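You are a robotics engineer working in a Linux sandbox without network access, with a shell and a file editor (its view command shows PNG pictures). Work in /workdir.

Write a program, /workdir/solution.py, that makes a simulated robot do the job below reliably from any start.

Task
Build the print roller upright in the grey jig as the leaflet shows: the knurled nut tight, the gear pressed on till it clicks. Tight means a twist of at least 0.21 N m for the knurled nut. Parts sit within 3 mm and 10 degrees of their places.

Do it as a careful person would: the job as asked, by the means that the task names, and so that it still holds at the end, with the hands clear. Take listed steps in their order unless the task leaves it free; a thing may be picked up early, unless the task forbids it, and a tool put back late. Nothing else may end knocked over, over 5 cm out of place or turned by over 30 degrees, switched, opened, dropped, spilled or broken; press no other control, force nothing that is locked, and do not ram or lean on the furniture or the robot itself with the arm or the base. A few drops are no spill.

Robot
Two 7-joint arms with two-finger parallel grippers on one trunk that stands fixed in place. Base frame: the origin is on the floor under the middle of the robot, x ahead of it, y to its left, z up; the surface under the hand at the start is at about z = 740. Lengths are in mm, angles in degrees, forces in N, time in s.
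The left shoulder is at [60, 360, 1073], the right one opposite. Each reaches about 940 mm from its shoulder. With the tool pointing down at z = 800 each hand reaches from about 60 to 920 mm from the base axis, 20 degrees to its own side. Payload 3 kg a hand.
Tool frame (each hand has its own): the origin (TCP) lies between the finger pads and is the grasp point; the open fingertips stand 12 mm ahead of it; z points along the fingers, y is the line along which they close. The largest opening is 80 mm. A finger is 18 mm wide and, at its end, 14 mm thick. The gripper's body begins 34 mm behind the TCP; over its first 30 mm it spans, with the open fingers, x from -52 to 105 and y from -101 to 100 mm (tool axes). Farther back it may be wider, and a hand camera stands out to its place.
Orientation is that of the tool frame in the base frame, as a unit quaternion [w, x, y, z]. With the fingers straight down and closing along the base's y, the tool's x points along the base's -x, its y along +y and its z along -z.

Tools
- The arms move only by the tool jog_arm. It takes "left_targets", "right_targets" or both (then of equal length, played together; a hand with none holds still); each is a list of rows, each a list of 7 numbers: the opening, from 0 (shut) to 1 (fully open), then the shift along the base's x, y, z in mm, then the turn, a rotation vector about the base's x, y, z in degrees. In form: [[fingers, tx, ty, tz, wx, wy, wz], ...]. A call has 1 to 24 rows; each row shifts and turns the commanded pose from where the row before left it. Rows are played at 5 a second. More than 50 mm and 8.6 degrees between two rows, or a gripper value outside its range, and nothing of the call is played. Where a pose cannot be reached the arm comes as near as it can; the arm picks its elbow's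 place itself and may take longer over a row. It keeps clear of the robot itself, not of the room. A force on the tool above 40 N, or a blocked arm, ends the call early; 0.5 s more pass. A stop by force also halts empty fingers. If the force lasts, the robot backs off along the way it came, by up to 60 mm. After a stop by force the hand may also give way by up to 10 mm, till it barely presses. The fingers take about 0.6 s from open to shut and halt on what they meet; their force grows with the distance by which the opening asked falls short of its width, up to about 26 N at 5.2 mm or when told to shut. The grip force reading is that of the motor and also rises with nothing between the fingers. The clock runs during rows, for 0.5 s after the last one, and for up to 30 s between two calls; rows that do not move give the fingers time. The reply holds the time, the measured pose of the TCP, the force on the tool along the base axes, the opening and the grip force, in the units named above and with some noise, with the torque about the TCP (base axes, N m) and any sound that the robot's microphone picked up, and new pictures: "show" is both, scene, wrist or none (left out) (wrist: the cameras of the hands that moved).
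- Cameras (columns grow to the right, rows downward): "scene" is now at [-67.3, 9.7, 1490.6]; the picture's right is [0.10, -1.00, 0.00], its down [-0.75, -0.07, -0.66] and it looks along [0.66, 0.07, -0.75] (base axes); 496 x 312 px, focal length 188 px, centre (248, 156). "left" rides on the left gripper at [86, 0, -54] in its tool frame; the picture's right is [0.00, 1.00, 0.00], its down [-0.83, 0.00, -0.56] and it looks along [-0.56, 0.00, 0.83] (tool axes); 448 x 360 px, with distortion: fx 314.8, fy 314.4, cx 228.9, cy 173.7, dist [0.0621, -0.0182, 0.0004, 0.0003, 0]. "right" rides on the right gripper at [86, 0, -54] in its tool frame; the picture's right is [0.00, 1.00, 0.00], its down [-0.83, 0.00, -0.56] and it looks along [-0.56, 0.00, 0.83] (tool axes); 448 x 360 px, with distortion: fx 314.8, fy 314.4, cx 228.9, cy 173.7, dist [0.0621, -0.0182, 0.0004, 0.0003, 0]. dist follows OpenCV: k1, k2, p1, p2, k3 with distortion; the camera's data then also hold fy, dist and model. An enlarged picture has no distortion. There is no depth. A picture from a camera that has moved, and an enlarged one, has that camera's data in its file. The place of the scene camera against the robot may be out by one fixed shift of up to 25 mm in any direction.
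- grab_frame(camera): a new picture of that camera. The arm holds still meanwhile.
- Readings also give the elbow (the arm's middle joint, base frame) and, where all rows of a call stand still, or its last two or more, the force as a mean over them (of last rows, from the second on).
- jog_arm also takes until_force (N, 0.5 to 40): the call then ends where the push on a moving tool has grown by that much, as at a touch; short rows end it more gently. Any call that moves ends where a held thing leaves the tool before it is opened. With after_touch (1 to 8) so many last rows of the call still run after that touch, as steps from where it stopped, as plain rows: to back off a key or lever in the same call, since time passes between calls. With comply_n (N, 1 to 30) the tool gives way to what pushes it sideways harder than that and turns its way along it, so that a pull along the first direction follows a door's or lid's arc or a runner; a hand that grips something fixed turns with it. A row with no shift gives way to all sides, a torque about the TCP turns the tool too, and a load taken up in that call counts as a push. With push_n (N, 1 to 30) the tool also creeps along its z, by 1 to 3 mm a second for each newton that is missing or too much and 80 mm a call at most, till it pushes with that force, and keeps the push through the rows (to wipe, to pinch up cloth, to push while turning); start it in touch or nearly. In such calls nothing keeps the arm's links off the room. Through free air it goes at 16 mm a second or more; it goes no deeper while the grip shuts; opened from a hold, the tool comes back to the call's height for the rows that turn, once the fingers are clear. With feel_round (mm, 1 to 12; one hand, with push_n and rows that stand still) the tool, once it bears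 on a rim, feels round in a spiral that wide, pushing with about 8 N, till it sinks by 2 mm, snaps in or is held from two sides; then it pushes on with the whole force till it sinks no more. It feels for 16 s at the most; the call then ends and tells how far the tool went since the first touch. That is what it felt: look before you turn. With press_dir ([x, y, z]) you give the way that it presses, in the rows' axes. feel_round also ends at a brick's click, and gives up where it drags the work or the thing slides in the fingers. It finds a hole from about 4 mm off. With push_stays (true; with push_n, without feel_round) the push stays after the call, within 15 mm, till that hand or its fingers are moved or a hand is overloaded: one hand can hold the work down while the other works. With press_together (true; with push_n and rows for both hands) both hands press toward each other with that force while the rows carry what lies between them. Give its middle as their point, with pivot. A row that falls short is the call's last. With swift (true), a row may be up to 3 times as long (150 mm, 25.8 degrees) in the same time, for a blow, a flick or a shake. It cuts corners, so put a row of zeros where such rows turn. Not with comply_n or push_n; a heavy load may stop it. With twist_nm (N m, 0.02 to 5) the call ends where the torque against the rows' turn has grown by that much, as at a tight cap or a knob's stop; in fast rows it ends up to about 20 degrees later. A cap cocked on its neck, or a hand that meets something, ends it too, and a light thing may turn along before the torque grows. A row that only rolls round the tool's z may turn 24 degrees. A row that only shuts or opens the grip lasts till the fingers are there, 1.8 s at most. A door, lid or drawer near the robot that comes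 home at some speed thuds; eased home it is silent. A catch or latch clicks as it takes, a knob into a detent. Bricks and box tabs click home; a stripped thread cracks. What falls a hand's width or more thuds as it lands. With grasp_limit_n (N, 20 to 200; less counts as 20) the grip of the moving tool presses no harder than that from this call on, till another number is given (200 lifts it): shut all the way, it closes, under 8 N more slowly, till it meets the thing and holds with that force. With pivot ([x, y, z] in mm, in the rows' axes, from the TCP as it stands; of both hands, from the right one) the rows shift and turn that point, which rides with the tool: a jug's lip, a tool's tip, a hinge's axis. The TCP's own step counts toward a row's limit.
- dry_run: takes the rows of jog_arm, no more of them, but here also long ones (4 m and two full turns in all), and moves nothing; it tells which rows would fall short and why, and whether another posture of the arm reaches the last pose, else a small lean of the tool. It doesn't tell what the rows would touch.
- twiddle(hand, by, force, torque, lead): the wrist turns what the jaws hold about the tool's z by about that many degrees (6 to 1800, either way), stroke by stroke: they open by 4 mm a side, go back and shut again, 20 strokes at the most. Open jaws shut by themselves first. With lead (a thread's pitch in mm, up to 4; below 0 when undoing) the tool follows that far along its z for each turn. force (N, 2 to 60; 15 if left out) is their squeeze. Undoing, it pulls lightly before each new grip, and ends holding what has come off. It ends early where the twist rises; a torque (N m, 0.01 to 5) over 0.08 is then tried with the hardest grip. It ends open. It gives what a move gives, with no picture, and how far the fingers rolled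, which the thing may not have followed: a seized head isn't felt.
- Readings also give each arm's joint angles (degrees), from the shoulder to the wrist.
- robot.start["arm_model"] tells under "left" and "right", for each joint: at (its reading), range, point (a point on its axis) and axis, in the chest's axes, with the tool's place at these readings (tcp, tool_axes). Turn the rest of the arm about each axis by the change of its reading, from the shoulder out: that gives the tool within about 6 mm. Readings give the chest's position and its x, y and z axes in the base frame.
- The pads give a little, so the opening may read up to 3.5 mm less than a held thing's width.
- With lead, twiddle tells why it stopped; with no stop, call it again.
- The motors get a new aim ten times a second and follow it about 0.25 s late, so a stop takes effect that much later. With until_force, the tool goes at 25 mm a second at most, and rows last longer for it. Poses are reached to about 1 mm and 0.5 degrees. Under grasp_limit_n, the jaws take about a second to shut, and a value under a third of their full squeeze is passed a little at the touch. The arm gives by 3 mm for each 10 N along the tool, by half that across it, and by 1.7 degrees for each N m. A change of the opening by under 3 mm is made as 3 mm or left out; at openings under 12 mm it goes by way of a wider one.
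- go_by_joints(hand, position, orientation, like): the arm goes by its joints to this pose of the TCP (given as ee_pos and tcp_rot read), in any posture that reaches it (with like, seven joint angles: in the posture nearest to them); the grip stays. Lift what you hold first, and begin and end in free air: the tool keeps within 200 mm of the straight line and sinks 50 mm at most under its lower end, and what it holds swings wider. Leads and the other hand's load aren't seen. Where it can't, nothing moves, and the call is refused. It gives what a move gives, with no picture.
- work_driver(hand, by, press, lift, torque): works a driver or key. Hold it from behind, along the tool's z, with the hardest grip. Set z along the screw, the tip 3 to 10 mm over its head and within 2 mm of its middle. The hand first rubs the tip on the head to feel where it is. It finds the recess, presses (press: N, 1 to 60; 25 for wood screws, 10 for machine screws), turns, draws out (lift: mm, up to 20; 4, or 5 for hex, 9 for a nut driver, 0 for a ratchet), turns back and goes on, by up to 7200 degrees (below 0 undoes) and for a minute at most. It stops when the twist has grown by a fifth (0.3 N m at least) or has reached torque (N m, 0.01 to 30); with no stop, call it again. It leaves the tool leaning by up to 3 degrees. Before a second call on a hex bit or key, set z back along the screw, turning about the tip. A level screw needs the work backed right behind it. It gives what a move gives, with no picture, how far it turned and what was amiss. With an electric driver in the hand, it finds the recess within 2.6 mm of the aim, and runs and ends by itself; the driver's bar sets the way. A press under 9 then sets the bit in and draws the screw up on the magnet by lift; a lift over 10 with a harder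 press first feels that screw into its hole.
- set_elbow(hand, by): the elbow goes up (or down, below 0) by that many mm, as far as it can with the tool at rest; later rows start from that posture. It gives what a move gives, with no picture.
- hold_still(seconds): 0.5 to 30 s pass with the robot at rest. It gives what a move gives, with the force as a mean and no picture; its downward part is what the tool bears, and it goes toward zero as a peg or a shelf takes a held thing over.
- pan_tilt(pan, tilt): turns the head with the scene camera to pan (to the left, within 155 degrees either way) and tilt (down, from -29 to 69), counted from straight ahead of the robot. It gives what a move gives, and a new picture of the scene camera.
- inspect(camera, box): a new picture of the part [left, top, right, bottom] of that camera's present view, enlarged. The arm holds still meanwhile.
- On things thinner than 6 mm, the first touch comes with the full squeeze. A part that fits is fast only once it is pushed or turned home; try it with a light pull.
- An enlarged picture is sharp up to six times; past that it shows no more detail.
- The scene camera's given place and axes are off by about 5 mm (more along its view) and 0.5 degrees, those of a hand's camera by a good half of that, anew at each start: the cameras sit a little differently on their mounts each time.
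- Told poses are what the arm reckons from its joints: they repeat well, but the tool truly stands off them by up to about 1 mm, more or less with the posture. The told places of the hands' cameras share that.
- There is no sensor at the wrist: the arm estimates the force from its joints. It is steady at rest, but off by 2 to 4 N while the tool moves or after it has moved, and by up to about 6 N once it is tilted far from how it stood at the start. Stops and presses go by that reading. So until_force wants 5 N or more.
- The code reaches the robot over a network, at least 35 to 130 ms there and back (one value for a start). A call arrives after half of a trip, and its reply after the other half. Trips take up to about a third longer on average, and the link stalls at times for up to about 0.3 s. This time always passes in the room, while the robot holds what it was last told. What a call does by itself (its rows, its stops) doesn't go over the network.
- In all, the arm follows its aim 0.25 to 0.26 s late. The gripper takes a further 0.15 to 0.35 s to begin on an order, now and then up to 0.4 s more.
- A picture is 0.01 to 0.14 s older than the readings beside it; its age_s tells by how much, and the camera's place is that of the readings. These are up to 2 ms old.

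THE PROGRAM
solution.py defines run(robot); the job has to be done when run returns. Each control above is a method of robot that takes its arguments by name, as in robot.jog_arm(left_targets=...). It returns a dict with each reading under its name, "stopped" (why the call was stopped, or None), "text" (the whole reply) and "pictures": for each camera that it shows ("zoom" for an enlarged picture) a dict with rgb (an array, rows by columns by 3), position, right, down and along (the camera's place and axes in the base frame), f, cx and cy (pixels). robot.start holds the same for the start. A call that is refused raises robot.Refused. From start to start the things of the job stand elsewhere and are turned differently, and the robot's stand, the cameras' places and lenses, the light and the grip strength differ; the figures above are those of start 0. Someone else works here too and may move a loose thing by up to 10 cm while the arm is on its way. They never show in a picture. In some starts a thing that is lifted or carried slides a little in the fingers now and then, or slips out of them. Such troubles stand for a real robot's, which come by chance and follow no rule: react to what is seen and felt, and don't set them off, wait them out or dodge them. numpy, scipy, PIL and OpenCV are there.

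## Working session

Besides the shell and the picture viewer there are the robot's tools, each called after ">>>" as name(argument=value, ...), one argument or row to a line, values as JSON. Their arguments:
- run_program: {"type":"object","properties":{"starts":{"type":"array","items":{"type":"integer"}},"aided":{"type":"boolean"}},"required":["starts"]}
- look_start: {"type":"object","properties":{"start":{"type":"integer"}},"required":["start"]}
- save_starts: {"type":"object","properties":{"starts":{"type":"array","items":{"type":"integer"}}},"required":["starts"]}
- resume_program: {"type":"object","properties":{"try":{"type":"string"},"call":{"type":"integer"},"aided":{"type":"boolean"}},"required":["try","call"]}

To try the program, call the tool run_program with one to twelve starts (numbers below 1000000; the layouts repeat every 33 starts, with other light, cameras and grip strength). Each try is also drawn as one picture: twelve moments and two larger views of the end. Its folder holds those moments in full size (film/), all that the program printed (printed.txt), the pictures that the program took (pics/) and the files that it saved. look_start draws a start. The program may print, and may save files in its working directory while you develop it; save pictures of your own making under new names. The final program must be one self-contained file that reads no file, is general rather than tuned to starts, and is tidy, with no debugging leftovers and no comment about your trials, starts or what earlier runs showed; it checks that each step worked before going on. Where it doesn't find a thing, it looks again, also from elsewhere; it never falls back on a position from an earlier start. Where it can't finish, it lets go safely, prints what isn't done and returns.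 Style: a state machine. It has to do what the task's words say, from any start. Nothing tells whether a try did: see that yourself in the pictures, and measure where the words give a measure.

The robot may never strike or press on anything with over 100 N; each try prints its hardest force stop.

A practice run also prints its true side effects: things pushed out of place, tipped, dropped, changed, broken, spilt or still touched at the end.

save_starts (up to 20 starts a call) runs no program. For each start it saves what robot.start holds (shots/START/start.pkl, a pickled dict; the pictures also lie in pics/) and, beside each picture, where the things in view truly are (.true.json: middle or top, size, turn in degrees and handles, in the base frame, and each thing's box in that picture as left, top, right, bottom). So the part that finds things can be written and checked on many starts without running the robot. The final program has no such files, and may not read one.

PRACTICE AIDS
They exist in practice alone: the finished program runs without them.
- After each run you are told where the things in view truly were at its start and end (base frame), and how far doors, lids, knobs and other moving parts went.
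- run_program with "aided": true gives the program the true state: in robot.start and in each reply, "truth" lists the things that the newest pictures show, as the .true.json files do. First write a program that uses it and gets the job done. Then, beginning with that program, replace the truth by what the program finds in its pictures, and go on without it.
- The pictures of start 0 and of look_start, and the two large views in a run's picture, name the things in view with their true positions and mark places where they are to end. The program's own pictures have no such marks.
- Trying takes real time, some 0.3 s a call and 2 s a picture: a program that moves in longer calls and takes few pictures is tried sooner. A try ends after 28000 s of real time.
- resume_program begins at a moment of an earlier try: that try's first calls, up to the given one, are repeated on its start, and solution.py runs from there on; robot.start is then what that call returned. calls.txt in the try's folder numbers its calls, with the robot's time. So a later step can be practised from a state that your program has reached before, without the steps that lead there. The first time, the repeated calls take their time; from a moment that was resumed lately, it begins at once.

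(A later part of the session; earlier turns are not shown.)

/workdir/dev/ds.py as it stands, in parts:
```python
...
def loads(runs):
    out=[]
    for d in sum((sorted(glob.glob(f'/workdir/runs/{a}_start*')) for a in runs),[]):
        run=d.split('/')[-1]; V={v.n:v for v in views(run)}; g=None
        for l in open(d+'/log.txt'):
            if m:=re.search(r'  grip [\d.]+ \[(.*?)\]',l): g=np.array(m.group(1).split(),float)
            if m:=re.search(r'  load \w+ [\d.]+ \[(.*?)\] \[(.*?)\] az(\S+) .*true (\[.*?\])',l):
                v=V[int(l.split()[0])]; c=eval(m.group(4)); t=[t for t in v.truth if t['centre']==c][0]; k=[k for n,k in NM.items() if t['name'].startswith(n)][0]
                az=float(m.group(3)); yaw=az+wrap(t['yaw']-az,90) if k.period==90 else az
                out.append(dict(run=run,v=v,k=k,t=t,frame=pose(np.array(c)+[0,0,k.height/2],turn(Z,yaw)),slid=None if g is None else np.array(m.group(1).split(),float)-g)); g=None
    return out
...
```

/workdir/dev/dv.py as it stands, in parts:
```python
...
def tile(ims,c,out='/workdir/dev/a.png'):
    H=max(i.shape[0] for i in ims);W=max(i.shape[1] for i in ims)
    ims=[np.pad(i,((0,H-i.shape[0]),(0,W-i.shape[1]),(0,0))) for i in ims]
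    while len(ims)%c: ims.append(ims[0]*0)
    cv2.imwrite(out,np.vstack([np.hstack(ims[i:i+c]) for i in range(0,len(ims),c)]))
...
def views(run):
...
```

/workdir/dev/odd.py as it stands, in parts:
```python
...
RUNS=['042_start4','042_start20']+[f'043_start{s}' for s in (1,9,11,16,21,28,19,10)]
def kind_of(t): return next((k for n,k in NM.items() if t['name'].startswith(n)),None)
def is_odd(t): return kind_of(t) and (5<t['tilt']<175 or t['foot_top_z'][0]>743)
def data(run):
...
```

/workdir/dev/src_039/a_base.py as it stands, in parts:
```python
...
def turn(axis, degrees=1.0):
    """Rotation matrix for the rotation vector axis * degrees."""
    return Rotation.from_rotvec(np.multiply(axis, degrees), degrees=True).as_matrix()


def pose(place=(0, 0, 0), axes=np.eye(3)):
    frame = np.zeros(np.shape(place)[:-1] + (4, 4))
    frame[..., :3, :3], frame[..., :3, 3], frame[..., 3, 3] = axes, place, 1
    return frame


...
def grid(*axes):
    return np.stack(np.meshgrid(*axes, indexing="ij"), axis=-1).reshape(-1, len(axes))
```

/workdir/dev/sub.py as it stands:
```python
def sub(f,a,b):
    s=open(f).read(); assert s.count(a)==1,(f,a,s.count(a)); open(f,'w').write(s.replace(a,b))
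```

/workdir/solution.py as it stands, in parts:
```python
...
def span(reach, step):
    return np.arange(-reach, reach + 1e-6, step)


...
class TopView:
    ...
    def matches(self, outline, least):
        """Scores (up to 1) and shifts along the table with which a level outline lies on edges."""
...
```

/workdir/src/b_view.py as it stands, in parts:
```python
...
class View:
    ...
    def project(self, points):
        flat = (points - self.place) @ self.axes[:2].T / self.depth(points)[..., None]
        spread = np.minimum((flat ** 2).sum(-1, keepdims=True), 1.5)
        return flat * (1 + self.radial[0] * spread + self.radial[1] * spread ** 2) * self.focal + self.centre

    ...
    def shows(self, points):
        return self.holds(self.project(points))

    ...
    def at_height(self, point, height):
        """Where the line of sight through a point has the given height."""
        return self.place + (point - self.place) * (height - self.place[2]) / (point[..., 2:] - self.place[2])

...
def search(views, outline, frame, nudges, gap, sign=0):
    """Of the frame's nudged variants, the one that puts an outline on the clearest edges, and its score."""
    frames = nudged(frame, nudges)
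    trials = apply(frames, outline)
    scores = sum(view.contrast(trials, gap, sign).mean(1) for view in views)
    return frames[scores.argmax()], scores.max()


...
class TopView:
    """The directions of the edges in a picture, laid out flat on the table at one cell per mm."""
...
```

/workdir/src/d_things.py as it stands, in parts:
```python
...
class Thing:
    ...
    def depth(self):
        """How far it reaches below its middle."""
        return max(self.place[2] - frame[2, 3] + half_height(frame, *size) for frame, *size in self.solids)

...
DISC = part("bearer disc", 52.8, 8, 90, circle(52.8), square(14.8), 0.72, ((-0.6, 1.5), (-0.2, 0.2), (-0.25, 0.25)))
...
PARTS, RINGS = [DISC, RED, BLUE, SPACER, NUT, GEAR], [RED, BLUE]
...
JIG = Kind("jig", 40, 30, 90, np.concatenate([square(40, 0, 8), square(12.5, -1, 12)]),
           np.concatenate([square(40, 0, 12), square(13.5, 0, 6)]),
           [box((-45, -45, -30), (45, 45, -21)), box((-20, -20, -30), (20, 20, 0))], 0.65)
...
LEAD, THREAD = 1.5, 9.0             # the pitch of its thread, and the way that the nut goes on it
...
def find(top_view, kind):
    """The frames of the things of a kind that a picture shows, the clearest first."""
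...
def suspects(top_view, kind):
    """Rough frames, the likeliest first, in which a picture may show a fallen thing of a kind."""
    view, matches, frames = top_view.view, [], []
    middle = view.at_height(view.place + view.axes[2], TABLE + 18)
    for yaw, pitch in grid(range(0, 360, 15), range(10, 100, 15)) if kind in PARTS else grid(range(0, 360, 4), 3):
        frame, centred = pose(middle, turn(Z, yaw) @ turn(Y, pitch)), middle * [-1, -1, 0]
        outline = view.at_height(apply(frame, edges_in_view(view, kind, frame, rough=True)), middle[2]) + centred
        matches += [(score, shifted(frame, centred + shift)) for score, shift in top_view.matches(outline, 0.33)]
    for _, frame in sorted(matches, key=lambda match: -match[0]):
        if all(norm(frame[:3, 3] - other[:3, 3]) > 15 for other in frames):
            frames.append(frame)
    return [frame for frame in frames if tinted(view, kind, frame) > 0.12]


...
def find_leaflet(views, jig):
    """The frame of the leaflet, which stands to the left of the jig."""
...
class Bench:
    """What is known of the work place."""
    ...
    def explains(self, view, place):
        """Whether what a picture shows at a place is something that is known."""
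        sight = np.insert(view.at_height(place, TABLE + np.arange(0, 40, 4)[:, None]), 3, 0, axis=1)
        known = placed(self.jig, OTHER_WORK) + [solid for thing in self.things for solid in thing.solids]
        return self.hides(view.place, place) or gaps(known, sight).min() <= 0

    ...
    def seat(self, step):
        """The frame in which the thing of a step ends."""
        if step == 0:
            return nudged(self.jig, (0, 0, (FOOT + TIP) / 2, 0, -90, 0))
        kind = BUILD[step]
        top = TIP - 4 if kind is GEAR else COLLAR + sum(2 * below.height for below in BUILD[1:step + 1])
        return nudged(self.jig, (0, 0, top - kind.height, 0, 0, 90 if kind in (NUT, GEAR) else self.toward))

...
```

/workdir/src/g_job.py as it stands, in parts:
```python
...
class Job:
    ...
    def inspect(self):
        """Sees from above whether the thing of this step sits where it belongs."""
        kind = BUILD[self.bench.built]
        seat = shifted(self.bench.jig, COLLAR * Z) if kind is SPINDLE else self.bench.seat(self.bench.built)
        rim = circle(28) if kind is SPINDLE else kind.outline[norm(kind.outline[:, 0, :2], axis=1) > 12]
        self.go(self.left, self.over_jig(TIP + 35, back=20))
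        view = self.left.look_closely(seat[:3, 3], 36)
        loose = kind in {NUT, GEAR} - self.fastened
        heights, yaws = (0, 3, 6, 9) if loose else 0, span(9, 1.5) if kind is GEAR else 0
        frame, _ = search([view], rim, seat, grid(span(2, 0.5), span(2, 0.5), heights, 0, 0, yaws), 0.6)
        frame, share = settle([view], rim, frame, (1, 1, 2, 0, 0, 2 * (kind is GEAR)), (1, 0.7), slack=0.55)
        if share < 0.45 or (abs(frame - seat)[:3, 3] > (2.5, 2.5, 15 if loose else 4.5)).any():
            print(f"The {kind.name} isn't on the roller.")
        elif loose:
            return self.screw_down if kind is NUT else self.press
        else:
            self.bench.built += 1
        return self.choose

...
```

```bash
cd /workdir/runs; for s in 34 37; do echo == $s; grep -E "STAGE|DATA|fallen|choose|inspect|!!" 044_start$s/log.txt | sed -e 's/ az[-0-9.]* up\[[^]]*\]//' -e 's/  */ /g' | awk '!/look_for_fallen/ || $7>0.55' | cut -c1-170 | head -50; done
```

```text
== 34
31 74s STAGE flip blue ring
40 96s fallen measure_again blue ring 0.89 flat 0.25 [383.5 22.2 766.8] true [383.0, 22.0, 766.0] yaw -15.0 tilt 90
59 138s STAGE flip gear
59 138s !! refused go_by_joints it found no way there; nothing moved {'position': array([324.2, 270.7, 833.9]), 'like': array([ 23.7, 12.9, 17.4, 151.9, -45.6, 71.5, -9.9
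68 159s fallen measure_again gear 0.75 flat 0.28 [331.6 284.1 763.6] true [332.0, 284.0, 762.0] yaw 0.0 tilt 90
73 169s !! refused go_by_joints it found no way there; nothing moved {'position': array([361.9, 82.8, 835.1]), 'like': array([ 15.8, 22.7, 32.5, 130.2, -28.5, 67.8, -185.
88 202s STAGE edge bearer disc
88 202s !! refused go_by_joints it found no way there; nothing moved {'position': array([324.3, 295.7, 838. ]), 'like': array([ 20.9, 10.6, 17.1, 154.9, -48.1, 70.4, -10.
102 232s STAGE lean white spacer
115 257s STAGE drop blue ring
116 260s !! travel the blue ring slipped out of the fingers
125 276s STAGE lean white spacer
130 288s DATA
156 341s choose 0 seek ('white spacer', 'left', 'set aside', -0.4, '[316.8 152. 756.4]') 10 0.0
182 381s fallen look_for_fallen bearer disc 0.90 flat 1.0 [890.9 375.3 766.1] true [635.0, -14.0, 744.0] yaw 12.0 tilt 0
184 383s fallen look_for_fallen bearer disc 0.56 flat 1.0 [760.7 169.6 774.6] true [635.0, -14.0, 744.0] yaw 12.0 tilt 0
186 385s fallen look_for_fallen bearer disc 0.56 flat 1.0 [761.8 185.6 768.6] true [635.0, -14.0, 744.0] yaw 12.0 tilt 0
188 386s fallen look_for_fallen bearer disc 0.68 flat 1.0 [574.6 353.8 766.2] true [328.0, 309.0, 767.0] yaw 0.0 tilt 90
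190 393s fallen look_for_fallen white spacer 0.99 flat 1.0 [715.5 128.4 752.9] true [715.0, 130.0, 753.0] yaw -17.0 tilt 3
195 403s fallen look_for_fallen bearer disc 0.68 flat 1.0 [572.6 350.9 768.5] true [328.0, 309.0, 767.0] yaw 0.0 tilt 90
197 404s fallen look_for_fallen bearer disc 0.72 flat 1.0 [752.8 174.5 783.6] true [635.0, -14.0, 744.0] yaw 12.0 tilt 0
201 408s fallen look_for_fallen bearer disc 0.64 flat 1.0 [648. 355. 771.] true [328.0, 309.0, 767.0] yaw 0.0 tilt 90
210 421s fallen look_for_fallen bearer disc 0.90 flat 1.0 [692.6 308.6 807. ] true [635.0, -14.0, 744.0] yaw 12.0 tilt 0
212 422s fallen look_for_fallen bearer disc 0.92 flat 1.0 [708.3 308.6 807. ] true [635.0, -14.0, 744.0] yaw 12.0 tilt 0
217 432s fallen look_for_fallen bearer disc 0.92 flat 1.0 [718.2 330.3 767.1] true [635.0, -14.0, 744.0] yaw 12.0 tilt 0
223 436s fallen look_for_fallen bearer disc 0.84 flat 1.0 [765.8 187.2 767.2] true [635.0, -14.0, 744.0] yaw 12.0 tilt 0
232 449s fallen look_for_fallen bearer disc 0.60 flat 1.0 [884.5 133.9 767.4] true [635.0, -14.0, 744.0] yaw 12.0 tilt 0
234 451s fallen look_for_fallen bearer disc 0.94 flat 1.0 [854.5 369.3 765.4] true [635.0, -14.0, 744.0] yaw 12.0 tilt 0
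239 461s fallen look_for_fallen bearer disc 0.56 flat 1.0 [701.6 153.9 784.3] true [635.0, -14.0, 744.0] yaw 12.0 tilt 0
250 477s fallen look_for_fallen bearer disc 0.66 flat 1.0 [765.9 158.1 767.2] true [635.0, -14.0, 744.0] yaw 12.0 tilt 0
252 478s fallen look_for_fallen bearer disc 0.60 flat 1.0 [882.9 127. 770.4] true [635.0, -14.0, 744.0] yaw 12.0 tilt 0
254 480s fallen look_for_fallen bearer disc 0.62 flat 1.0 [766. 172.6 767.2] true [635.0, -14.0, 744.0] yaw 12.0 tilt 0
256 482s fallen look_for_fallen bearer disc 0.60 flat 1.0 [739.3 124.3 764.8] true [635.0, -14.0, 744.0] yaw 12.0 tilt 0
283 525s fallen look_for_fallen bearer disc 0.66 flat 1.0 [211.7 344.9 765.9] true [328.0, 309.0, 767.0] yaw 0.0 tilt 90
287 528s fallen look_for_fallen bearer disc 0.60 flat 1.0 [243.1 311.7 766.5] true [328.0, 309.0, 767.0] yaw 0.0 tilt 90
294 540s fallen look_for_fallen bearer disc 0.58 flat 1.0 [211.6 137.2 765.9] true [328.0, 309.0, 767.0] yaw 0.0 tilt 90
298 543s fallen look_for_fallen bearer disc 0.62 flat 1.0 [242.8 104.2 766.5] true [328.0, 309.0, 767.0] yaw 0.0 tilt 90
305 554s fallen look_for_fallen bearer disc 0.60 flat 1.0 [238.3 118.9 767.1] true [328.0, 309.0, 767.0] yaw 0.0 tilt 90
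307 556s fallen look_for_fallen bearer disc 0.60 flat 1.0 [239. 87.4 770.5] true [328.0, 309.0, 767.0] yaw 0.0 tilt 90
309 558s fallen look_for_fallen bearer disc 0.58 flat 1.0 [199.7 209.8 769.9] true [328.0, 309.0, 767.0] yaw 0.0 tilt 90
327 585s fallen look_for_fallen bearer disc 0.60 flat 1.0 [238.8 277.6 768.8] true [328.0, 309.0, 767.0] yaw 0.0 tilt 90
338 602s fallen look_for_fallen bearer disc 0.64 flat 1.0 [ 198.3 -310.6 766.7] true [635.0, -14.0, 744.0] yaw 12.0 tilt 0
340 603s fallen look_for_fallen bearer disc 0.68 flat 1.0 [ 198.3 -340.9 766.7] true [635.0, -14.0, 744.0] yaw 12.0 tilt 0
342 605s fallen look_for_fallen bearer disc 0.70 flat 1.0 [ 198.3 -315.3 766.7] true [635.0, -14.0, 744.0] yaw 12.0 tilt 0
344 606s fallen look_for_fallen bearer disc 0.56 flat 1.0 [238.1 -88.4 767.1] true [635.0, -14.0, 744.0] yaw 12.0 tilt 0
== 37
31 76s STAGE flip red ring
40 98s fallen measure_again red ring 0.75 flat 0.17 [379. 53. 766.3] true [379.0, 52.0, 766.0] yaw -15.0 tilt 90
56 132s STAGE flip knurled nut
66 157s fallen measure_again knurled nut 0.96 flat 0.47 [596.2 130.5 756.4] true [596.0, 131.0, 756.0] yaw 15.0 tilt 90
84 201s STAGE edge bearer disc
97 231s STAGE lean white spacer
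110 261s STAGE drop blue ring
123 289s STAGE lean white spacer
128 303s DATA
154 364s choose 0 seek ('white spacer', 'left', 'set aside', -1.4, '[313.5 168.4 756.4]') 10 0.0
180 405s fallen look_for_fallen bearer disc 0.92 flat 0.91 [817.7 359.4 766.3] true [489.0, 127.0, 744.0] yaw -21.0 tilt 0
184 409s fallen look_for_fallen bearer disc 0.66 flat 0.91 [523.8 354.7 766.4] true [489.0, 127.0, 744.0] yaw -21.0 tilt 0
186 410s fallen look_for_fallen bearer disc 0.65 flat 0.91 [599.8 354.2 770.7] true [489.0, 127.0, 744.0] yaw -21.0 tilt 0
188 417s fallen look_for_fallen white spacer 0.88 flat 0.91 [829.6 362.9 758.8] true [833.0, 230.0, 744.0] yaw 29.0 tilt 0
190 419s fallen look_for_fallen white spacer 0.88 flat 0.91 [813.8 362.6 758.8] true [833.0, 230.0, 744.0] yaw 29.0 tilt 0
192 421s fallen look_for_fallen white spacer 0.85 flat 0.91 [515.6 159.4 752.3] true [517.0, 157.0, 749.0] yaw -34.0 tilt 15
197 431s fallen look_for_fallen bearer disc 0.64 flat 0.91 [582.4 352.9 769.6] true [489.0, 127.0, 744.0] yaw -21.0 tilt 0
199 433s fallen look_for_fallen bearer disc 0.90 flat 0.91 [820.3 355.3 772.3] true [489.0, 127.0, 744.0] yaw -21.0 tilt 0
203 436s fallen look_for_fallen bearer disc 0.72 flat 0.91 [501.5 353.2 766. ] true [489.0, 127.0, 744.0] yaw -21.0 tilt 0
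208 447s fallen look_for_fallen bearer disc 0.56 flat 0.91 [820.9 363.1 767.2] true [489.0, 127.0, 744.0] yaw -21.0 tilt 0
219 462s fallen look_for_fallen bearer disc 0.78 flat 0.91 [835.3 365. 767.2] true [489.0, 127.0, 744.0] yaw -21.0 tilt 0
232 479s fallen look_for_fallen bearer disc 0.92 flat 0.91 [830.4 351.4 783.5] true [489.0, 127.0, 744.0] yaw -21.0 tilt 0
234 481s fallen look_for_fallen bearer disc 0.56 flat 0.91 [884.8 136.8 767.1] true [489.0, 127.0, 744.0] yaw -21.0 tilt 0
241 493s fallen look_for_fallen bearer disc 0.79 flat 0.91 [513.5 0. 766.9] true [513.0, -2.0, 767.0] yaw 14.0 tilt 90
241 493s choose 0 approach ('white spacer', 'left', 'set aside', -6.2, '[832.3 230.6 755.5]') 12 5.8
254 529s choose 0 approach ('white spacer', 'left', 'set aside', -6.9, '[644.7 147.2 756.4]') 12 4.4
267 562s choose 0 read_print ('blue ring', 'left', 'set aside', -6.4, '[653.9 208.8 756.4]') 12 4.7
270 571s fallen read_print blue ring 0.81 flat 0.97 [656.2 208.7 755.7] fern 0.47 0.39 true [658.0, 210.0, 756.0] yaw -44.0 tilt 13
273 580s fallen read_print blue ring 0.93 flat 0.97 [657.9 211.2 755.9] fern 0.68 0.43 true [658.0, 210.0, 756.0] yaw -44.0 tilt 13
273 580s choose 0 approach ('blue ring', 'left', 'set aside', -6.4, '[653.9 208.8 756.4]') 12 4.9
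276 592s fallen measure_again blue ring 0.79 flat 0.64 [656.8 211. 757.9] true [658.0, 210.0, 756.0] yaw -44.0 tilt 13
286 615s choose 0 approach ('spindle', 'left', 'mount', -22.3, '[713.1 321.1 770.8]') 12 1.4
306 657s inspect 1 [714.5 185.5 777.5] 0.79
306 657s choose 1 approach ('bearer disc', 'left', 'mount', -0.7, '[489.5 127.2 757. ]') 11 0.9
326 693s inspect 1 [713.9 185.7 785.1] 1.0
326 693s choose 1 seek ('bearer disc', 'left', 'mount', -0.7, '[488. 126.4 757. ]') 10 0.0
352 734s fallen look_for_fallen bearer disc 0.90 flat 0.84 [820.5 356.9 770.1] true [715.0, 185.0, 780.0] yaw 0.0 tilt 0
354 736s fallen look_for_fallen bearer disc 0.62 flat 0.84 [597.7 354.9 766.1] true [715.0, 185.0, 780.0] yaw 0.0 tilt 0
356 738s fallen look_for_fallen bearer disc 0.60 flat 0.84 [582. 354.7 766.1] true [715.0, 185.0, 780.0] yaw 0.0 tilt 0
358 740s fallen look_for_fallen bearer disc 0.64 flat 0.84 [523.4 353.7 766.1] true [715.0, 185.0, 780.0] yaw 0.0 tilt 0
363 749s fallen look_for_fallen bearer disc 0.92 flat 0.84 [818.9 355.8 772.3] true [715.0, 185.0, 780.0] yaw 0.0 tilt 0
365 751s fallen look_for_fallen bearer disc 0.69 flat 0.84 [581.9 355. 766. ] true [715.0, 185.0, 780.0] yaw 0.0 tilt 0
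367 752s fallen look_for_fallen bearer disc 0.66 flat 0.84 [596.7 355.2 766. ] true [715.0, 185.0, 780.0] yaw 0.0 tilt 0
369 754s fallen look_for_fallen bearer disc 0.74 flat 0.84 [501.6 353.8 766. ] true [715.0, 185.0, 780.0] yaw 0.0 tilt 0
374 764s fallen look_for_fallen bearer disc 0.60 flat 0.84 [822. 363.8 767.2] true [715.0, 185.0, 780.0] yaw 0.0 tilt 0
376 766s fallen look_for_fallen bearer disc 0.64 flat 0.84 [766.4 364.1 775.7] true [715.0, 185.0, 780.0] yaw 0.0 tilt 0
378 767s fallen look_for_fallen bearer disc 0.72 flat 0.84 [727.1 363.4 774.4] true [715.0, 185.0, 780.0] yaw 0.0 tilt 0
380 769s fallen look_for_fallen bearer disc 0.58 flat 0.84 [773.3 364.2 774.6] true [715.0, 185.0, 780.0] yaw 0.0 tilt 0
385 778s fallen look_for_fallen bearer disc 0.82 flat 0.84 [830.8 364.6 767.2] true [715.0, 185.0, 780.0] yaw 0.0 tilt 0
387 780s fallen look_for_fallen bearer disc 0.66 flat 0.84 [763.3 364.7 769.5] true [715.0, 185.0, 780.0] yaw 0.0 tilt 0
```

```bash
cd /workdir/dev; cat > t14.py <<'E'
from odd import *
ims=[]
for r in ('044_start34','044_start37'):
    V=views(r); n=0
    for v in V[::-1]:
        ts=[t for t in v.truth if kind_of(t) is DISC and t['tilt']>60 and t['tilt']<120]
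        if v.pic.get('dist') is None or not ts or not v.shows(np.array(ts[0]['centre'])+grid((-25,25),(-25,25),0)).all(): continue
        u=v.project(np.array(ts[0]['centre'])); ims.append(cv2.resize(cv2.getRectSubPix(v.pic['rgb'][:,:,::-1].copy(),(90,90),tuple(u)),None,fx=2,fy=2)); n+=1
        if n==7: break
    if '37' in r:
        n=[int(l.split()[0]) for l in open(f'/workdir/runs/{r}/log.txt') if ' inspect ' in l][-1]
        ims.append(cv2.resize([v for v in V if v.n<=n][-1].pic['rgb'][:,44:404,::-1],(180,180)))
tile(ims,8)
E
python t14.py
```

```text
(no output)
```

View /workdir/dev/a.png

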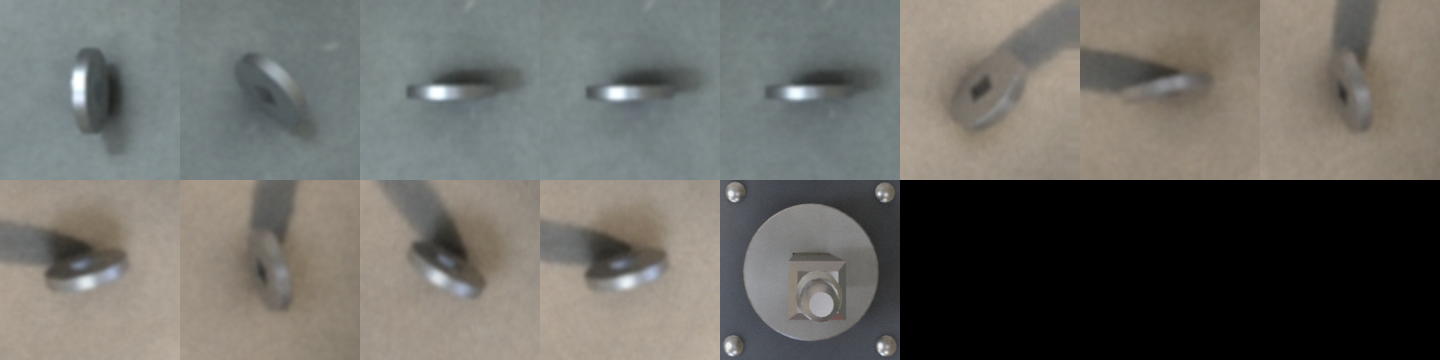

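```bash
cd /workdir && python - <<'E'
import glob,re,numpy as np
res={}
for f in sorted(glob.glob('runs/03[7-9]_start*/log.txt')):
    last=-1
    for l in open(f):
        if ' socket ' in l: jig=np.array(re.search(r'\[(.*?)\]',l).group(1).split(),float)
        if ' inspect ' in l and '!!' not in l:
            b=int(l.split()[3]); p=np.array(re.search(r'\[(.*?)\]',l).group(1).split(),float)
            res.setdefault(b+0.5*(b==last),[]).append(p-jig*[1,1,0]); last=b
top=[776,784,804,813,833,842,862,871,891,899,911,926]
for k,x in res.items(): x=np.array(x); print(k,abs(x[:,:2]).max(0).round(1),(np.percentile(x[:,2],[0,50,100])-top[int(np.ceil(k))-1]).round(1))
import sys; sys.path.insert(0,'dev')
from sub import sub
sub('src/d_things.py','range(10, 100, 15)','(15, 35, 50, 62, 72)')
E
cd dev; cat > t7.py <<'E'
from odd import *
RUNS+=['044_start34','044_start37']
for r in RUNS[int(sys.argv[1])::2]:
    wide,rest=data(r); res={}
    b=Bench(); V=views(r)[:6]; b.jig=next(f for v in V[::-1] for f in find(TopView(v),JIG)); b.leaflet=find_leaflet(V,b.jig)
    for v in wide[-15:]:
        tv=TopView(v); C={}
        for t in v.truth:
            c=np.array(t['centre']); k=kind_of(t)
            if is_odd(t) and k in PARTS and t['tilt']>40 and v.shows(c+grid((-30,30),(-30,30),0)).all():
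                if k not in C: C[k]=suspects(tv,k)
                b.things=[Thing(kind_of(o),pose(o['centre'],turn(Z,o['yaw']))) for o in v.truth if o is not t and kind_of(o)]
                L=[f for f in C[k] if not b.explains(v,f[:3,3])]
                hit=[i for i,f in enumerate(L) if norm(v.at_height(f[:3,3],c[2])-c)<12]
                res.setdefault((k.name,t['tilt'],tuple(c//10)),[]).append(f'{hit[0] if hit else None}/{len(L)}')
    for k,x in res.items(): print(r[9:],*k[:2],*x,end=' | ')
E
(python t7.py 0 > o0.txt 2>&1 & python t7.py 1 > o1.txt 2>&1; wait); cat o0.txt o1.txt
```

```text
1.0 [1.5 2.3] [-1.   0.6  1.1]
2.0 [1.2 2.3] [-1.3  2.5  3.6]
3.0 [1.2 2.1] [0.8 1.8 2.6]
4.0 [1.1 1.8] [-1.6 -0.1  0.7]
5.0 [1.1 1.7] [0.6 1.4 2.1]
6.0 [0.8 1.8] [-1.8 -0.3  0.4]
7.0 [0.7 1.5] [-0.1  1.   2.5]
8.0 [1.1 1.9] [-1.9 -0.5  0.1]
9.0 [0.7 1.1] [-0.2  0.8  1.9]
10.0 [0.7 1.7] [-1.8 -0.1  1. ]
10.5 [1.1 1. ] [ 4.1  7.4 10.9]
11.0 [0.6 1.5] [-2.1  0.1  1.7]
11.5 [0.7 1. ] [0.7 1.6 2.4]
12.0 [0.5 1.2] [-0.5  0.3  1.1]
4 bearer disc 90 0/1 None/0 0/1 | 4 white spacer 90 None/1 | 4 white spacer 90 0/2 0/1 | 4 blue ring 90 None/0 | 4 bearer disc 48 0/2 0/2 | 1 blue ring 90 None/0 | 1 knurled nut 90 0/1 None/0 | 11 red ring 90 None/0 0/2 | 11 bearer disc 90 None/0 None/1 | 11 knurled nut 90 None/0 0/1 | 21 red ring 90 None/0 | 21 red ring 90 None/0 None/0 | 21 bearer disc 90 None/0 | 19 white spacer 90 0/4 | 19 bearer disc 90 None/1 None/1 | 34 bearer disc 90 None/1 None/0 0/1 | 20 gear 90 0/1 0/1 | 20 red ring 90 0/1 None/0 | 20 white spacer 90 0/1 0/1 | 9 gear 90 0/1 | 9 red ring 90 None/0 | 9 red ring 90 0/2 None/0 1/2 | 16 red ring 90 0/1 | 16 knurled nut 90 None/0 None/0 | 16 blue ring 90 0/2 None/0 | 16 gear 90 None/1 0/1 | 28 red ring 90 0/1 0/2 0/2 | 28 gear 90 0/1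 1/2 | 10 bearer disc 90 None/0 None/0 | 10 knurled nut 90 0/1 None/0 | 10 white spacer 90 0/1 0/2 | 10 red ring 90 None/0 0/1 | 10 gear 90 0/1 0/1 | 37 bearer disc 90 0/1 0/1 None/0 0/2 | 
```

```bash
cd /workdir && python - <<'E'
import sys; sys.path.insert(0,'dev')
from sub import sub
sub('src/d_things.py','top_view.matches(outline, 0.33)','top_view.matches(outline, 0.28)')
f='src/g_job.py'
sub(f,'grid(span(2, 0.5), span(2, 0.5), heights, 0, 0, yaws), 0.6)','grid(span(3.5, 0.5), span(3.5, 0.5), heights, 0, 0, yaws), 0.6)')
sub(f,'''        if share < 0.45 or (abs(frame - seat)[:3, 3] > (2.5, 2.5, 15 if loose else 4.5)).any():
''','''        *aside, above = (frame - seat)[:3, 3]
        if share < 0.45 or norm(aside) > 5 or not -6 < above < 0.035 * view.depth(seat[:3, 3]) + THREAD * loose:
''')
E
cat > dev/lg.sh <<'E'
#!/bin/bash
for d in /workdir/runs/$1; do echo == $(basename $d); grep -E "STAGE|DATA|fallen|!! [a-z]* the" $d/log.txt | sed -e 's/ az[-0-9.]* up\[[^]]*\]//' -e 's/  */ /g' -e 's/\.0\b//g' -e 's/ yaw [-0-9]*//' | awk '(!/look_for_fallen/ || $7>0.66) && !(/read_print/ && /fern 0.[67]. 0.[34]/ && /tilt 0$/)' | cut -d' ' -f1,3- | cut -c1-150 | head -${2:-40}; done
E
chmod +x dev/lg.sh; ./mk.sh && cat dev/x_stage.py >> solution.py
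```

```text
1462 solution.py
```

>>> run_program(
  starts=[34,37,44,49],
  aided=true,
)

```text
start 34: the program ran to its end; ended at 1584 s after 704 calls; force stops 0; side effects: none; picture: runs/045_start34/film.png
truly, at the start (base frame, mm): square spindle middle [713.0, 320.0, 769.0], turned 0.0 degrees; bearer disc middle [403.0, 371.0, 744.0], turned 60.0 degrees; red print ring middle [439.0, 282.0, 750.0], turned 109.0 degrees; white spacer middle [615.0, 193.0, 744.0], turned -163.0 degrees; blue print ring middle [425.0, 114.0, 750.0], turned -42.0 degrees; white spacer middle [317.0, 152.0, 744.0], turned -136.0 degrees; red print ring middle [875.0, 23.0, 750.0], turned 48.0 degrees; white spacer middle [802.0, 140.0, 744.0], turned -136.0 degrees; blue print ring middle [520.0, 238.0, 750.0], turned 160.0 degrees; bearer disc middle [635.0, -14.0, 744.0], turned 102.0 degrees; knurled nut middle [501.0, 69.0, 746.0], turned 13.0 degrees; black drive gear middle [286.0, 221.0, 745.0], turned -22.0 degrees; leaflet middle [732.0, 467.0, 873.0], turned 4.0 degrees
truly, at the end (base frame, mm): square spindle middle [715.0, 185.0, 840.0], turned 1.0 degrees; bearer disc middle [715.0, 185.0, 780.0], turned 90.0 degrees; red print ring middle [715.0, 185.0, 852.0], turned -92.0 degrees; blue print ring middle [715.0, 185.0, 881.0], turned -93.0 degrees; red print ring middle [715.0, 185.0, 794.0], turned 0.0 degrees; blue print ring middle [715.0, 185.0, 823.0], turned 179.0 degrees; bearer disc middle [715.0, 185.0, 895.0], turned 86.0 degrees; knurled nut middle [715.0, 185.0, 905.0], turned -3.0 degrees; black drive gear middle [715.0, 185.0, 921.0], turned -164.0 degrees
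approach: the white spacer isn't where it was
approach: the gear isn't where it was
The print roller is built.

start 37: the program ran to its end; ended at 536 s after 264 calls; force stops 0; side effects: none; picture: runs/045_start37/film.png
truly, at the start (base frame, mm): square spindle middle [713.0, 320.0, 769.0], turned 0.0 degrees; bearer disc middle [489.0, 127.0, 744.0], turned 69.0 degrees; red print ring middle [384.0, 183.0, 750.0], turned -167.0 degrees; white spacer middle [314.0, 168.0, 744.0], turned 158.0 degrees; blue print ring middle [607.0, 243.0, 750.0], turned -23.0 degrees; white spacer middle [355.0, 256.0, 744.0], turned -36.0 degrees; red print ring middle [733.0, 55.0, 750.0], turned -104.0 degrees; white spacer middle [833.0, 230.0, 744.0], turned 29.0 degrees; blue print ring middle [649.0, -3.0, 750.0], turned -39.0 degrees; bearer disc middle [503.0, 23.0, 744.0], turned -111.0 degrees; knurled nut middle [610.0, 125.0, 746.0], turned 102.0 degrees; black drive gear middle [484.0, 243.0, 745.0], turned 110.0 degrees; leaflet middle [664.0, 457.0, 873.0], turned 1.0 degrees
truly, at the end (base frame, mm): square spindle middle [713.0, 320.0, 769.0], turned 0.0 degrees; bearer disc middle [662.0, 187.0, 750.0], turned 8.0 degrees; red print ring middle [645.0, 217.0, 759.0], turned 120.0 degrees; white spacer middle [327.0, 7.0, 744.0], turned 99.0 degrees; blue print ring middle [601.0, 248.0, 750.0], turned -23.0 degrees; white spacer middle [355.0, 256.0, 744.0], turned -36.0 degrees; red print ring middle [523.0, 66.0, 754.0], turned -107.0 degrees; blue print ring middle [600.0, -82.0, 750.0], turned -15.0 degrees; bearer disc middle [503.0, 23.0, 744.0], turned -111.0 degrees; knurled nut middle [608.0, 127.0, 746.0],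 turned 105.0 degrees; black drive gear middle [484.0, 243.0, 745.0], turned 110.0 degrees; leaflet middle [664.0, 457.0, 873.0], turned 1.0 degrees
Not found: bearer disc
Not done: spindle, bearer disc, red ring, white spacer, blue ring, white spacer, red ring, white spacer, blue ring, bearer disc, knurled nut, gear

start 44: the program ran to its end; ended at 1759 s after 782 calls; force stops 0; side effects: none; picture: runs/045_start44/film.png
truly, at the start (base frame, mm): square spindle middle [763.0, 370.0, 769.0], turned 0.0 degrees; bearer disc middle [407.0, 160.0, 744.0], turned -39.0 degrees; red print ring middle [482.0, 437.0, 750.0], turned -128.0 degrees; white spacer middle [484.0, -52.0, 744.0], turned -29.0 degrees; blue print ring middle [651.0, 219.0, 750.0], turned 1.0 degrees; white spacer middle [717.0, 65.0, 744.0], turned -178.0 degrees; red print ring middle [792.0, 95.0, 750.0], turned -28.0 degrees; white spacer middle [886.0, 272.0, 744.0], turned 74.0 degrees; blue print ring middle [617.0, 57.0, 750.0], turned 5.0 degrees; bearer disc middle [660.0, 296.0, 744.0], turned 0.0 degrees; knurled nut middle [471.0, 320.0, 746.0], turned 101.0 degrees; black drive gear middle [342.0, 394.0, 745.0], turned -99.0 degrees; leaflet middle [830.0, 527.0, 873.0], turned 1.0 degrees
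truly, at the end (base frame, mm): square spindle middle [765.0, 235.0, 840.0], turned 0.0 degrees; bearer disc middle [766.0, 235.0, 780.0], turned 0.0 degrees; red print ring middle [765.0, 235.0, 794.0], turned 90.0 degrees; blue print ring middle [765.0, 235.0, 881.0], turned -4.0 degrees; red print ring middle [766.0, 235.0, 852.0], turned -92.0 degrees; blue print ring middle [766.0, 235.0, 823.0], turned 1.0 degrees; bearer disc middle [765.0, 235.0, 895.0], turned 176.0 degrees; knurled nut middle [765.0, 235.0, 905.0], turned -152.0 degrees; black drive gear middle [765.0, 235.0, 921.0], turned 75.0 degrees
pick: the red ring slipped out of the fingers
pick: the white spacer slipped out of the fingers
approach: the red ring isn't where it was
approach: the red ring isn't where it was
mount: the gear slipped out of the fingers
The print roller is built.

start 49: the program ran to its end; ended at 4104 s after 1540 calls; force stops 0; side effects: none; picture: runs/045_start49/film.png
truly, at the start (base frame, mm): square spindle middle [713.0, 370.0, 769.0], turned 0.0 degrees; bearer disc middle [466.0, 206.0, 744.0], turned 131.0 degrees; red print ring middle [553.0, 296.0, 750.0], turned -82.0 degrees; white spacer middle [399.0, 391.0, 744.0], turned -131.0 degrees; blue print ring middle [395.0, 23.0, 750.0], turned -12.0 degrees; white spacer middle [758.0, 138.0, 744.0], turned 80.0 degrees; red print ring middle [816.0, 219.0, 750.0], turned 104.0 degrees; white spacer middle [589.0, 219.0, 744.0], turned 169.0 degrees; blue print ring middle [565.0, 77.0, 750.0], turned 79.0 degrees; bearer disc middle [315.0, 248.0, 744.0], turned 3.0 degrees; knurled nut middle [818.0, 289.0, 746.0], turned -173.0 degrees; black drive gear middle [686.0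, 89.0, 745.0], turned -106.0 degrees; leaflet middle [680.0, 520.0, 873.0], turned 1.0 degrees
truly, at the end (base frame, mm): square spindle middle [715.0, 235.0, 840.0], turned -3.0 degrees; bearer disc middle [715.0, 235.0, 780.0], turned -94.0 degrees; red print ring middle [715.0, 235.0, 794.0], turned -94.0 degrees; blue print ring middle [715.0, 235.0, 880.0], turned -96.0 degrees; red print ring middle [715.0, 235.0, 851.0], turned -6.0 degrees; blue print ring middle [715.0, 234.0, 823.0], turned 85.0 degrees; bearer disc middle [715.0, 235.0, 894.0], turned -8.0 degrees; knurled nut middle [715.0, 234.0, 904.0], turned 116.0 degrees; black drive gear middle [684.0, 89.0, 745.0], turned -105.0 degrees
pick: the red ring slipped out of the fingers
set_aside: the red ring slipped out of the fingers
The spindle isn't on the roller.
slide: the fingertip doesn't get down to the red ring
approach: the red ring isn't where it was
pick: the red ring slipped out of the fingers
set_aside: the red ring slipped out of the fingers
approach: the white spacer isn't where it was
tighten: the nut doesn't get tight
tighten: the nut doesn't get tight
tighten: the nut doesn't get tight
tighten: the nut doesn't get tight
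tighten: the nut doesn't get tight
tighten: the nut doesn't get tight
tighten: the nut doesn't get tight
tighten: the nut doesn't get tight
tighten: the nut doesn't get tight
tighten: the nut doesn't get tight
tighten: the nut doesn't get tight
tighten: the nut doesn't get tight
tighten: the nut doesn't get tight
tighten: the nut doesn't get tight
tighten: the nut doesn't get tight
tighten: the nut doesn't get tight
tighten: the nut doesn't get tight
tighten: the nut doesn't get tight
tighten: the nut doesn't get tight
tighten: the nut doesn't get tight
tighten: the nut doesn't get tight
tighten: the nut doesn't get tight
tighten: the nut doesn't get tight
Not done: knurled nut, gear
```

```bash
cd /workdir; dev/lg.sh "045_*"
```

```text
== 045_start34
31 STAGE flip red ring
41 fallen measure_again red ring 0.87 flat 0.12 [412.9 246.5 766.6] true [413, 246, 766] tilt 90
71 STAGE edge gear
86 STAGE lean bearer disc
94 fallen measure_again blue ring 0.00 flat 0.15 [531.6 231.8 759.6] true [548, 180, 750] tilt 0
94 !! approach the blue ring isn't where it was
104 STAGE lean white spacer
109 DATA
161 fallen look_for_fallen bearer disc 0.87 flat 1 [466.9 112.2 756.7] true [468, 111, 756] tilt 26
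163 fallen look_for_fallen gear 0.26 flat 1 [746. 196.2 770.4] true [290, 6, 762] tilt 90
165 fallen look_for_fallen gear 0.85 flat 1 [872.7 138.7 762.7] true [290, 6, 762] tilt 90
170 fallen look_for_fallen gear 0.00 flat 1 [737.6 187.6 761.3] true [290, 6, 762] tilt 90
172 fallen look_for_fallen gear 0.00 flat 1 [681.9 154.9 770.8] true [290, 6, 762] tilt 90
174 fallen look_for_fallen gear 0.00 flat 1 [886.3 224.8 758.3] true [290, 6, 762] tilt 90
179 fallen look_for_fallen gear 0.34 flat 1 [714.1 203. 762.4] true [290, 6, 762] tilt 90
181 fallen look_for_fallen gear 0.00 flat 1 [674.1 222.9 756.8] true [290, 6, 762] tilt 90
183 fallen look_for_fallen gear 0.00 flat 1 [730. 332.8 762.4] true [290, 6, 762] tilt 90
185 fallen look_for_fallen gear 0.00 flat 1 [725.4 233. 774.9] true [290, 6, 762] tilt 90
190 fallen look_for_fallen gear 0.00 flat 1 [729.2 188.5 761.1] true [290, 6, 762] tilt 90
192 fallen look_for_fallen gear 0.00 flat 1 [709.1 191.3 761.8] true [290, 6, 762] tilt 90
194 fallen look_for_fallen gear 0.49 flat 1 [779.7 327.9 762.3] true [290, 6, 762] tilt 90
196 fallen look_for_fallen gear 0.00 flat 1 [718.1 201.6 773.9] true [290, 6, 762] tilt 90
201 fallen look_for_fallen gear 0.55 flat 1 [735.7 184.9 762.6] true [290, 6, 762] tilt 90
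203 fallen look_for_fallen gear 0.00 flat 1 [754.8 217.9 761.4] true [290, 6, 762] tilt 90
205 fallen look_for_fallen gear 0.52 flat 1 [757.1 186.2 762.8] true [290, 6, 762] tilt 90
207 fallen look_for_fallen gear 0.74 flat 1 [772.7 190.3 787.1] true [290, 6, 762] tilt 90
212 fallen look_for_fallen gear 0.32 flat 1 [673.5 141.6 758.3] true [290, 6, 762] tilt 90
214 fallen look_for_fallen gear 0.48 flat 1 [712.4 161.7 762.6] true [290, 6, 762] tilt 90
219 fallen look_for_fallen gear 0.00 flat 1 [749.4 148.2 754.2] true [290, 6, 762] tilt 90
224 fallen look_for_fallen gear 0.00 flat 1 [721.2 335.3 790.4] true [290, 6, 762] tilt 90
226 fallen look_for_fallen gear 0.00 flat 1 [710.1 329.7 770.1] true [290, 6, 762] tilt 90
234 fallen look_for_fallen gear 0.51 flat 1 [583.4 374.8 766.1] true [290, 6, 762] tilt 90
239 fallen look_for_fallen gear 0.93 flat 1 [291.3 5.2 763.8] true [290, 6, 762] tilt 90
244 fallen look_for_fallen gear 0.79 flat 1 [290.7 7. 762.3] true [290, 6, 762] tilt 90
260 fallen read_print red ring 0.90 flat 1 [874.2 23.1 751.8] fern 0.02 0.15 true [875, 23, 750] tilt 0
279 fallen measure_again white spacer 0.85 flat 0.62 [659.5 185.8 751.5] true [660, 186, 750] tilt 17
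287 fallen measure_again white spacer 0.54 flat 0.57 [659.1 185.1 750.4] true [660, 186, 750] tilt 17
287 !! approach the white spacer isn't where it was
297 fallen measure_again white spacer 0.85 flat 0.68 [659.2 185.7 751.6] true [660, 186, 750] tilt 17
353 fallen read_print red ring 0.91 flat 1 [400.6 241.5 750.2] fern 0.50 0.73 true [400, 242, 750] tilt 180
== 045_start37
31 STAGE flip blue ring
41 fallen measure_again blue ring 0.75 flat 0.26 [601.8 -69.7 766.3] true [601, -71, 766] tilt 90
71 STAGE edge white spacer
85 STAGE lean bearer disc
98 STAGE drop red ring
111 STAGE lean red ring
116 DATA
172 fallen look_for_fallen bearer disc 0.74 flat 0.97 [685.5 334.9 766.7] true [662, 187, 750] tilt 14
== 045_start44
31 STAGE flip red ring
41 fallen measure_again red ring 0.73 flat 0.29 [650.6 -60. 766.5] true [650, -60, 766] tilt 90
60 STAGE flip gear
69 fallen measure_again gear 0.71 flat 0.28 [542. 198.6 763.6] true [542, 198, 762] tilt 90
88 STAGE edge red ring
102 STAGE lean white spacer
115 STAGE drop blue ring
128 STAGE lean blue ring
134 DATA
209 fallen look_for_fallen red ring 0.92 flat 0.96 [379. 279.8 766.3] true [376, 278, 766] tilt 90
225 fallen measure_again white spacer 0.87 flat 0.62 [714.6 259.4 751.1] true [715, 259, 751] tilt 22
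231 fallen measure_again white spacer 0.85 flat 0.66 [714.8 259.6 751.3] true [715, 259, 751] tilt 22
285 fallen read_print red ring 0.91 flat 0.9 [651.3 -50.2 753.6] fern 0.50 0.67 true [651, -55, 750] tilt 180
288 fallen read_print red ring 0.81 flat 0.9 [375.4 277.8 767.6] fern 0.48 0.75 true [376, 278, 766] tilt 90
291 fallen measure_again red ring 0.85 flat 0.36 [376.8 277.6 766.7] true [376, 278, 766] tilt 90
367 fallen read_print blue ring 0.61 flat 1 [725.9 152.4 751.8] fern 0.56 0.34 true [726, 149, 750] tilt 0
438 fallen read_print red ring 0.79 flat 0.99 [658.1 -49.7 770. ] fern 0.76 0.49 true [658, -50, 766] tilt 90
441 fallen measure_again red ring 0.00 flat 0.28 [658.6 -49.6 766.4] true [658, -50, 766] tilt 90
441 !! approach the red ring isn't where it was
483 fallen look_for_fallen red ring 0.94 flat 0.28 [659.6 -49. 766.3] true [658, -50, 766] tilt 90
486 fallen read_print red ring 0.76 flat 0.28 [660. -50.6 766.5] fern 0.49 0.75 true [658, -50, 766] tilt 90
489 fallen measure_again red ring 0.00 flat 0.21 [658.6 -49.5 766.4] true [658, -50, 766] tilt 90
489 !! approach the red ring isn't where it was
529 fallen look_for_fallen red ring 0.94 flat 0.21 [658.2 -48.6 766.3] true [658, -50, 766] tilt 90
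532 fallen read_print red ring 0.71 flat 0.21 [660.5 -49.9 766.9] fern 0.50 0.76 true [658, -50, 766] tilt 90
535 fallen measure_again red ring 0.76 flat 0.34 [658.6 -50. 766.3] true [658, -50, 766] tilt 90
548 fallen read_print red ring 0.77 flat 0.34 [652.5 -55.3 766.6] fern 0.77 0.50 true [651, -56, 766] tilt 90
551 fallen measure_again red ring 0.80 flat 0.38 [651.1 -56.9 766.3] true [651, -56, 766] tilt 90
606 fallen read_print blue ring 0.75 flat 1 [782.7 174.4 755.1] fern 0.63 0.44 true [783, 173, 755] tilt 11
742 !! travel the gear slipped out of the fingers
== 045_start49
31 STAGE flip blue ring
40 fallen measure_again blue ring 0.82 flat 0.19 [406.9 15.1 766.6] true [406, 15, 766] tilt 90
59 STAGE flip knurled nut
69 fallen measure_again knurled nut 0.00 flat 0.41 [610. -46.9 756.4] true [609, -47, 756] tilt 90
69 !! approach the knurled nut isn't where it was
79 STAGE edge bearer disc
94 STAGE lean white spacer
107 STAGE drop blue ring
121 STAGE lean white spacer
123 !! travel the white spacer slipped out of the fingers
125 DATA
179 fallen look_for_fallen bearer disc 0.72 flat 0.97 [759.4 227.6 767.2] true [466, 206, 744] tilt 0
196 fallen look_for_fallen knurled nut 0.98 flat 0.97 [607.7 -46.2 756.7] true [609, -47, 756] tilt 90
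205 fallen look_for_fallen bearer disc 0.92 flat 0.97 [838.7 427.2 767. ] true [466, 206, 744] tilt 0
212 fallen look_for_fallen bearer disc 0.82 flat 0.97 [759.7 250.5 772.4] true [466, 206, 744] tilt 0
216 fallen look_for_fallen bearer disc 0.84 flat 0.97 [699. 423.7 771.2] true [466, 206, 744] tilt 0
251 fallen look_for_fallen bearer disc 0.94 flat 0.97 [325.7 232.8 767.3] true [323, 233, 767] tilt 90
270 fallen read_print red ring 0.89 flat 0.97 [814.1 224.6 752. ] fern -0.04 0.08 true [814, 223, 750] tilt 0
282 !! travel the red ring slipped out of the fingers
293 fallen read_print red ring 0.86 flat 0.99 [796.6 158.9 750.4] fern 0.49 0.69 true [797, 158, 750] tilt 180
321 fallen measure_again bearer disc 0.88 flat 0.79 [467.7 205.9 747.8] true [466, 206, 744] tilt 0
385 fallen read_print blue ring 0.95 flat 1 [399.7 21.9 750.4] fern 0.55 0.74 true [400, 21, 750] tilt 180
443 fallen measure_again red ring 0.26 flat 0.27 [799.4 155.8 766.7] true [795, 161, 806] tilt 179
443 !! approach the red ring isn't where it was
481 fallen read_print red ring 0.96 flat 0.27 [735.1 88.5 751.9] fern 0.55 0.70 true [734, 86, 750] tilt 180
497 fallen read_print red ring 0.90 flat 0.84 [732.7 93.2 750.9] fern 0.52 0.73 true [732, 94, 750] tilt 180
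514 fallen read_print red ring 0.88 flat 0.89 [564.7 184. 766.6] fern 0.74 0.50 true [566, 184, 766] tilt 90
517 fallen measure_again red ring 0.80 flat 0.39 [567.9 183.8 766.3] true [566, 184, 766] tilt 90
523 !! travel the red ring slipped out of the fingers
553 fallen measure_again white spacer 0.01 flat 0 [746.2 83.3 749.2] true [773, 20, 744] tilt 0
553 !! approach the white spacer isn't where it was
590 fallen read_print blue ring 0.78 flat 0.85 [404.8 10.9 766.5] fern 0.73 0.47 true [403, 11, 766] tilt 90
593 fallen measure_again blue ring 0.91 flat 0.26 [403.5 11.8 766.6] true [403, 11, 766] tilt 90
629 fallen measure_again bearer disc 0.77 flat 0.22 [323.8 233.8 766.9] true [323, 233, 767] tilt 90
666 fallen measure_again knurled nut 1.00 flat 0.51 [609.6 -47.3 757.3] true [609, -47, 756] tilt 90
679 fallen measure_again knurled nut 0.66 flat 0.3 [599.2 -56.6 751.9] true [598, -56, 746] tilt 180
```

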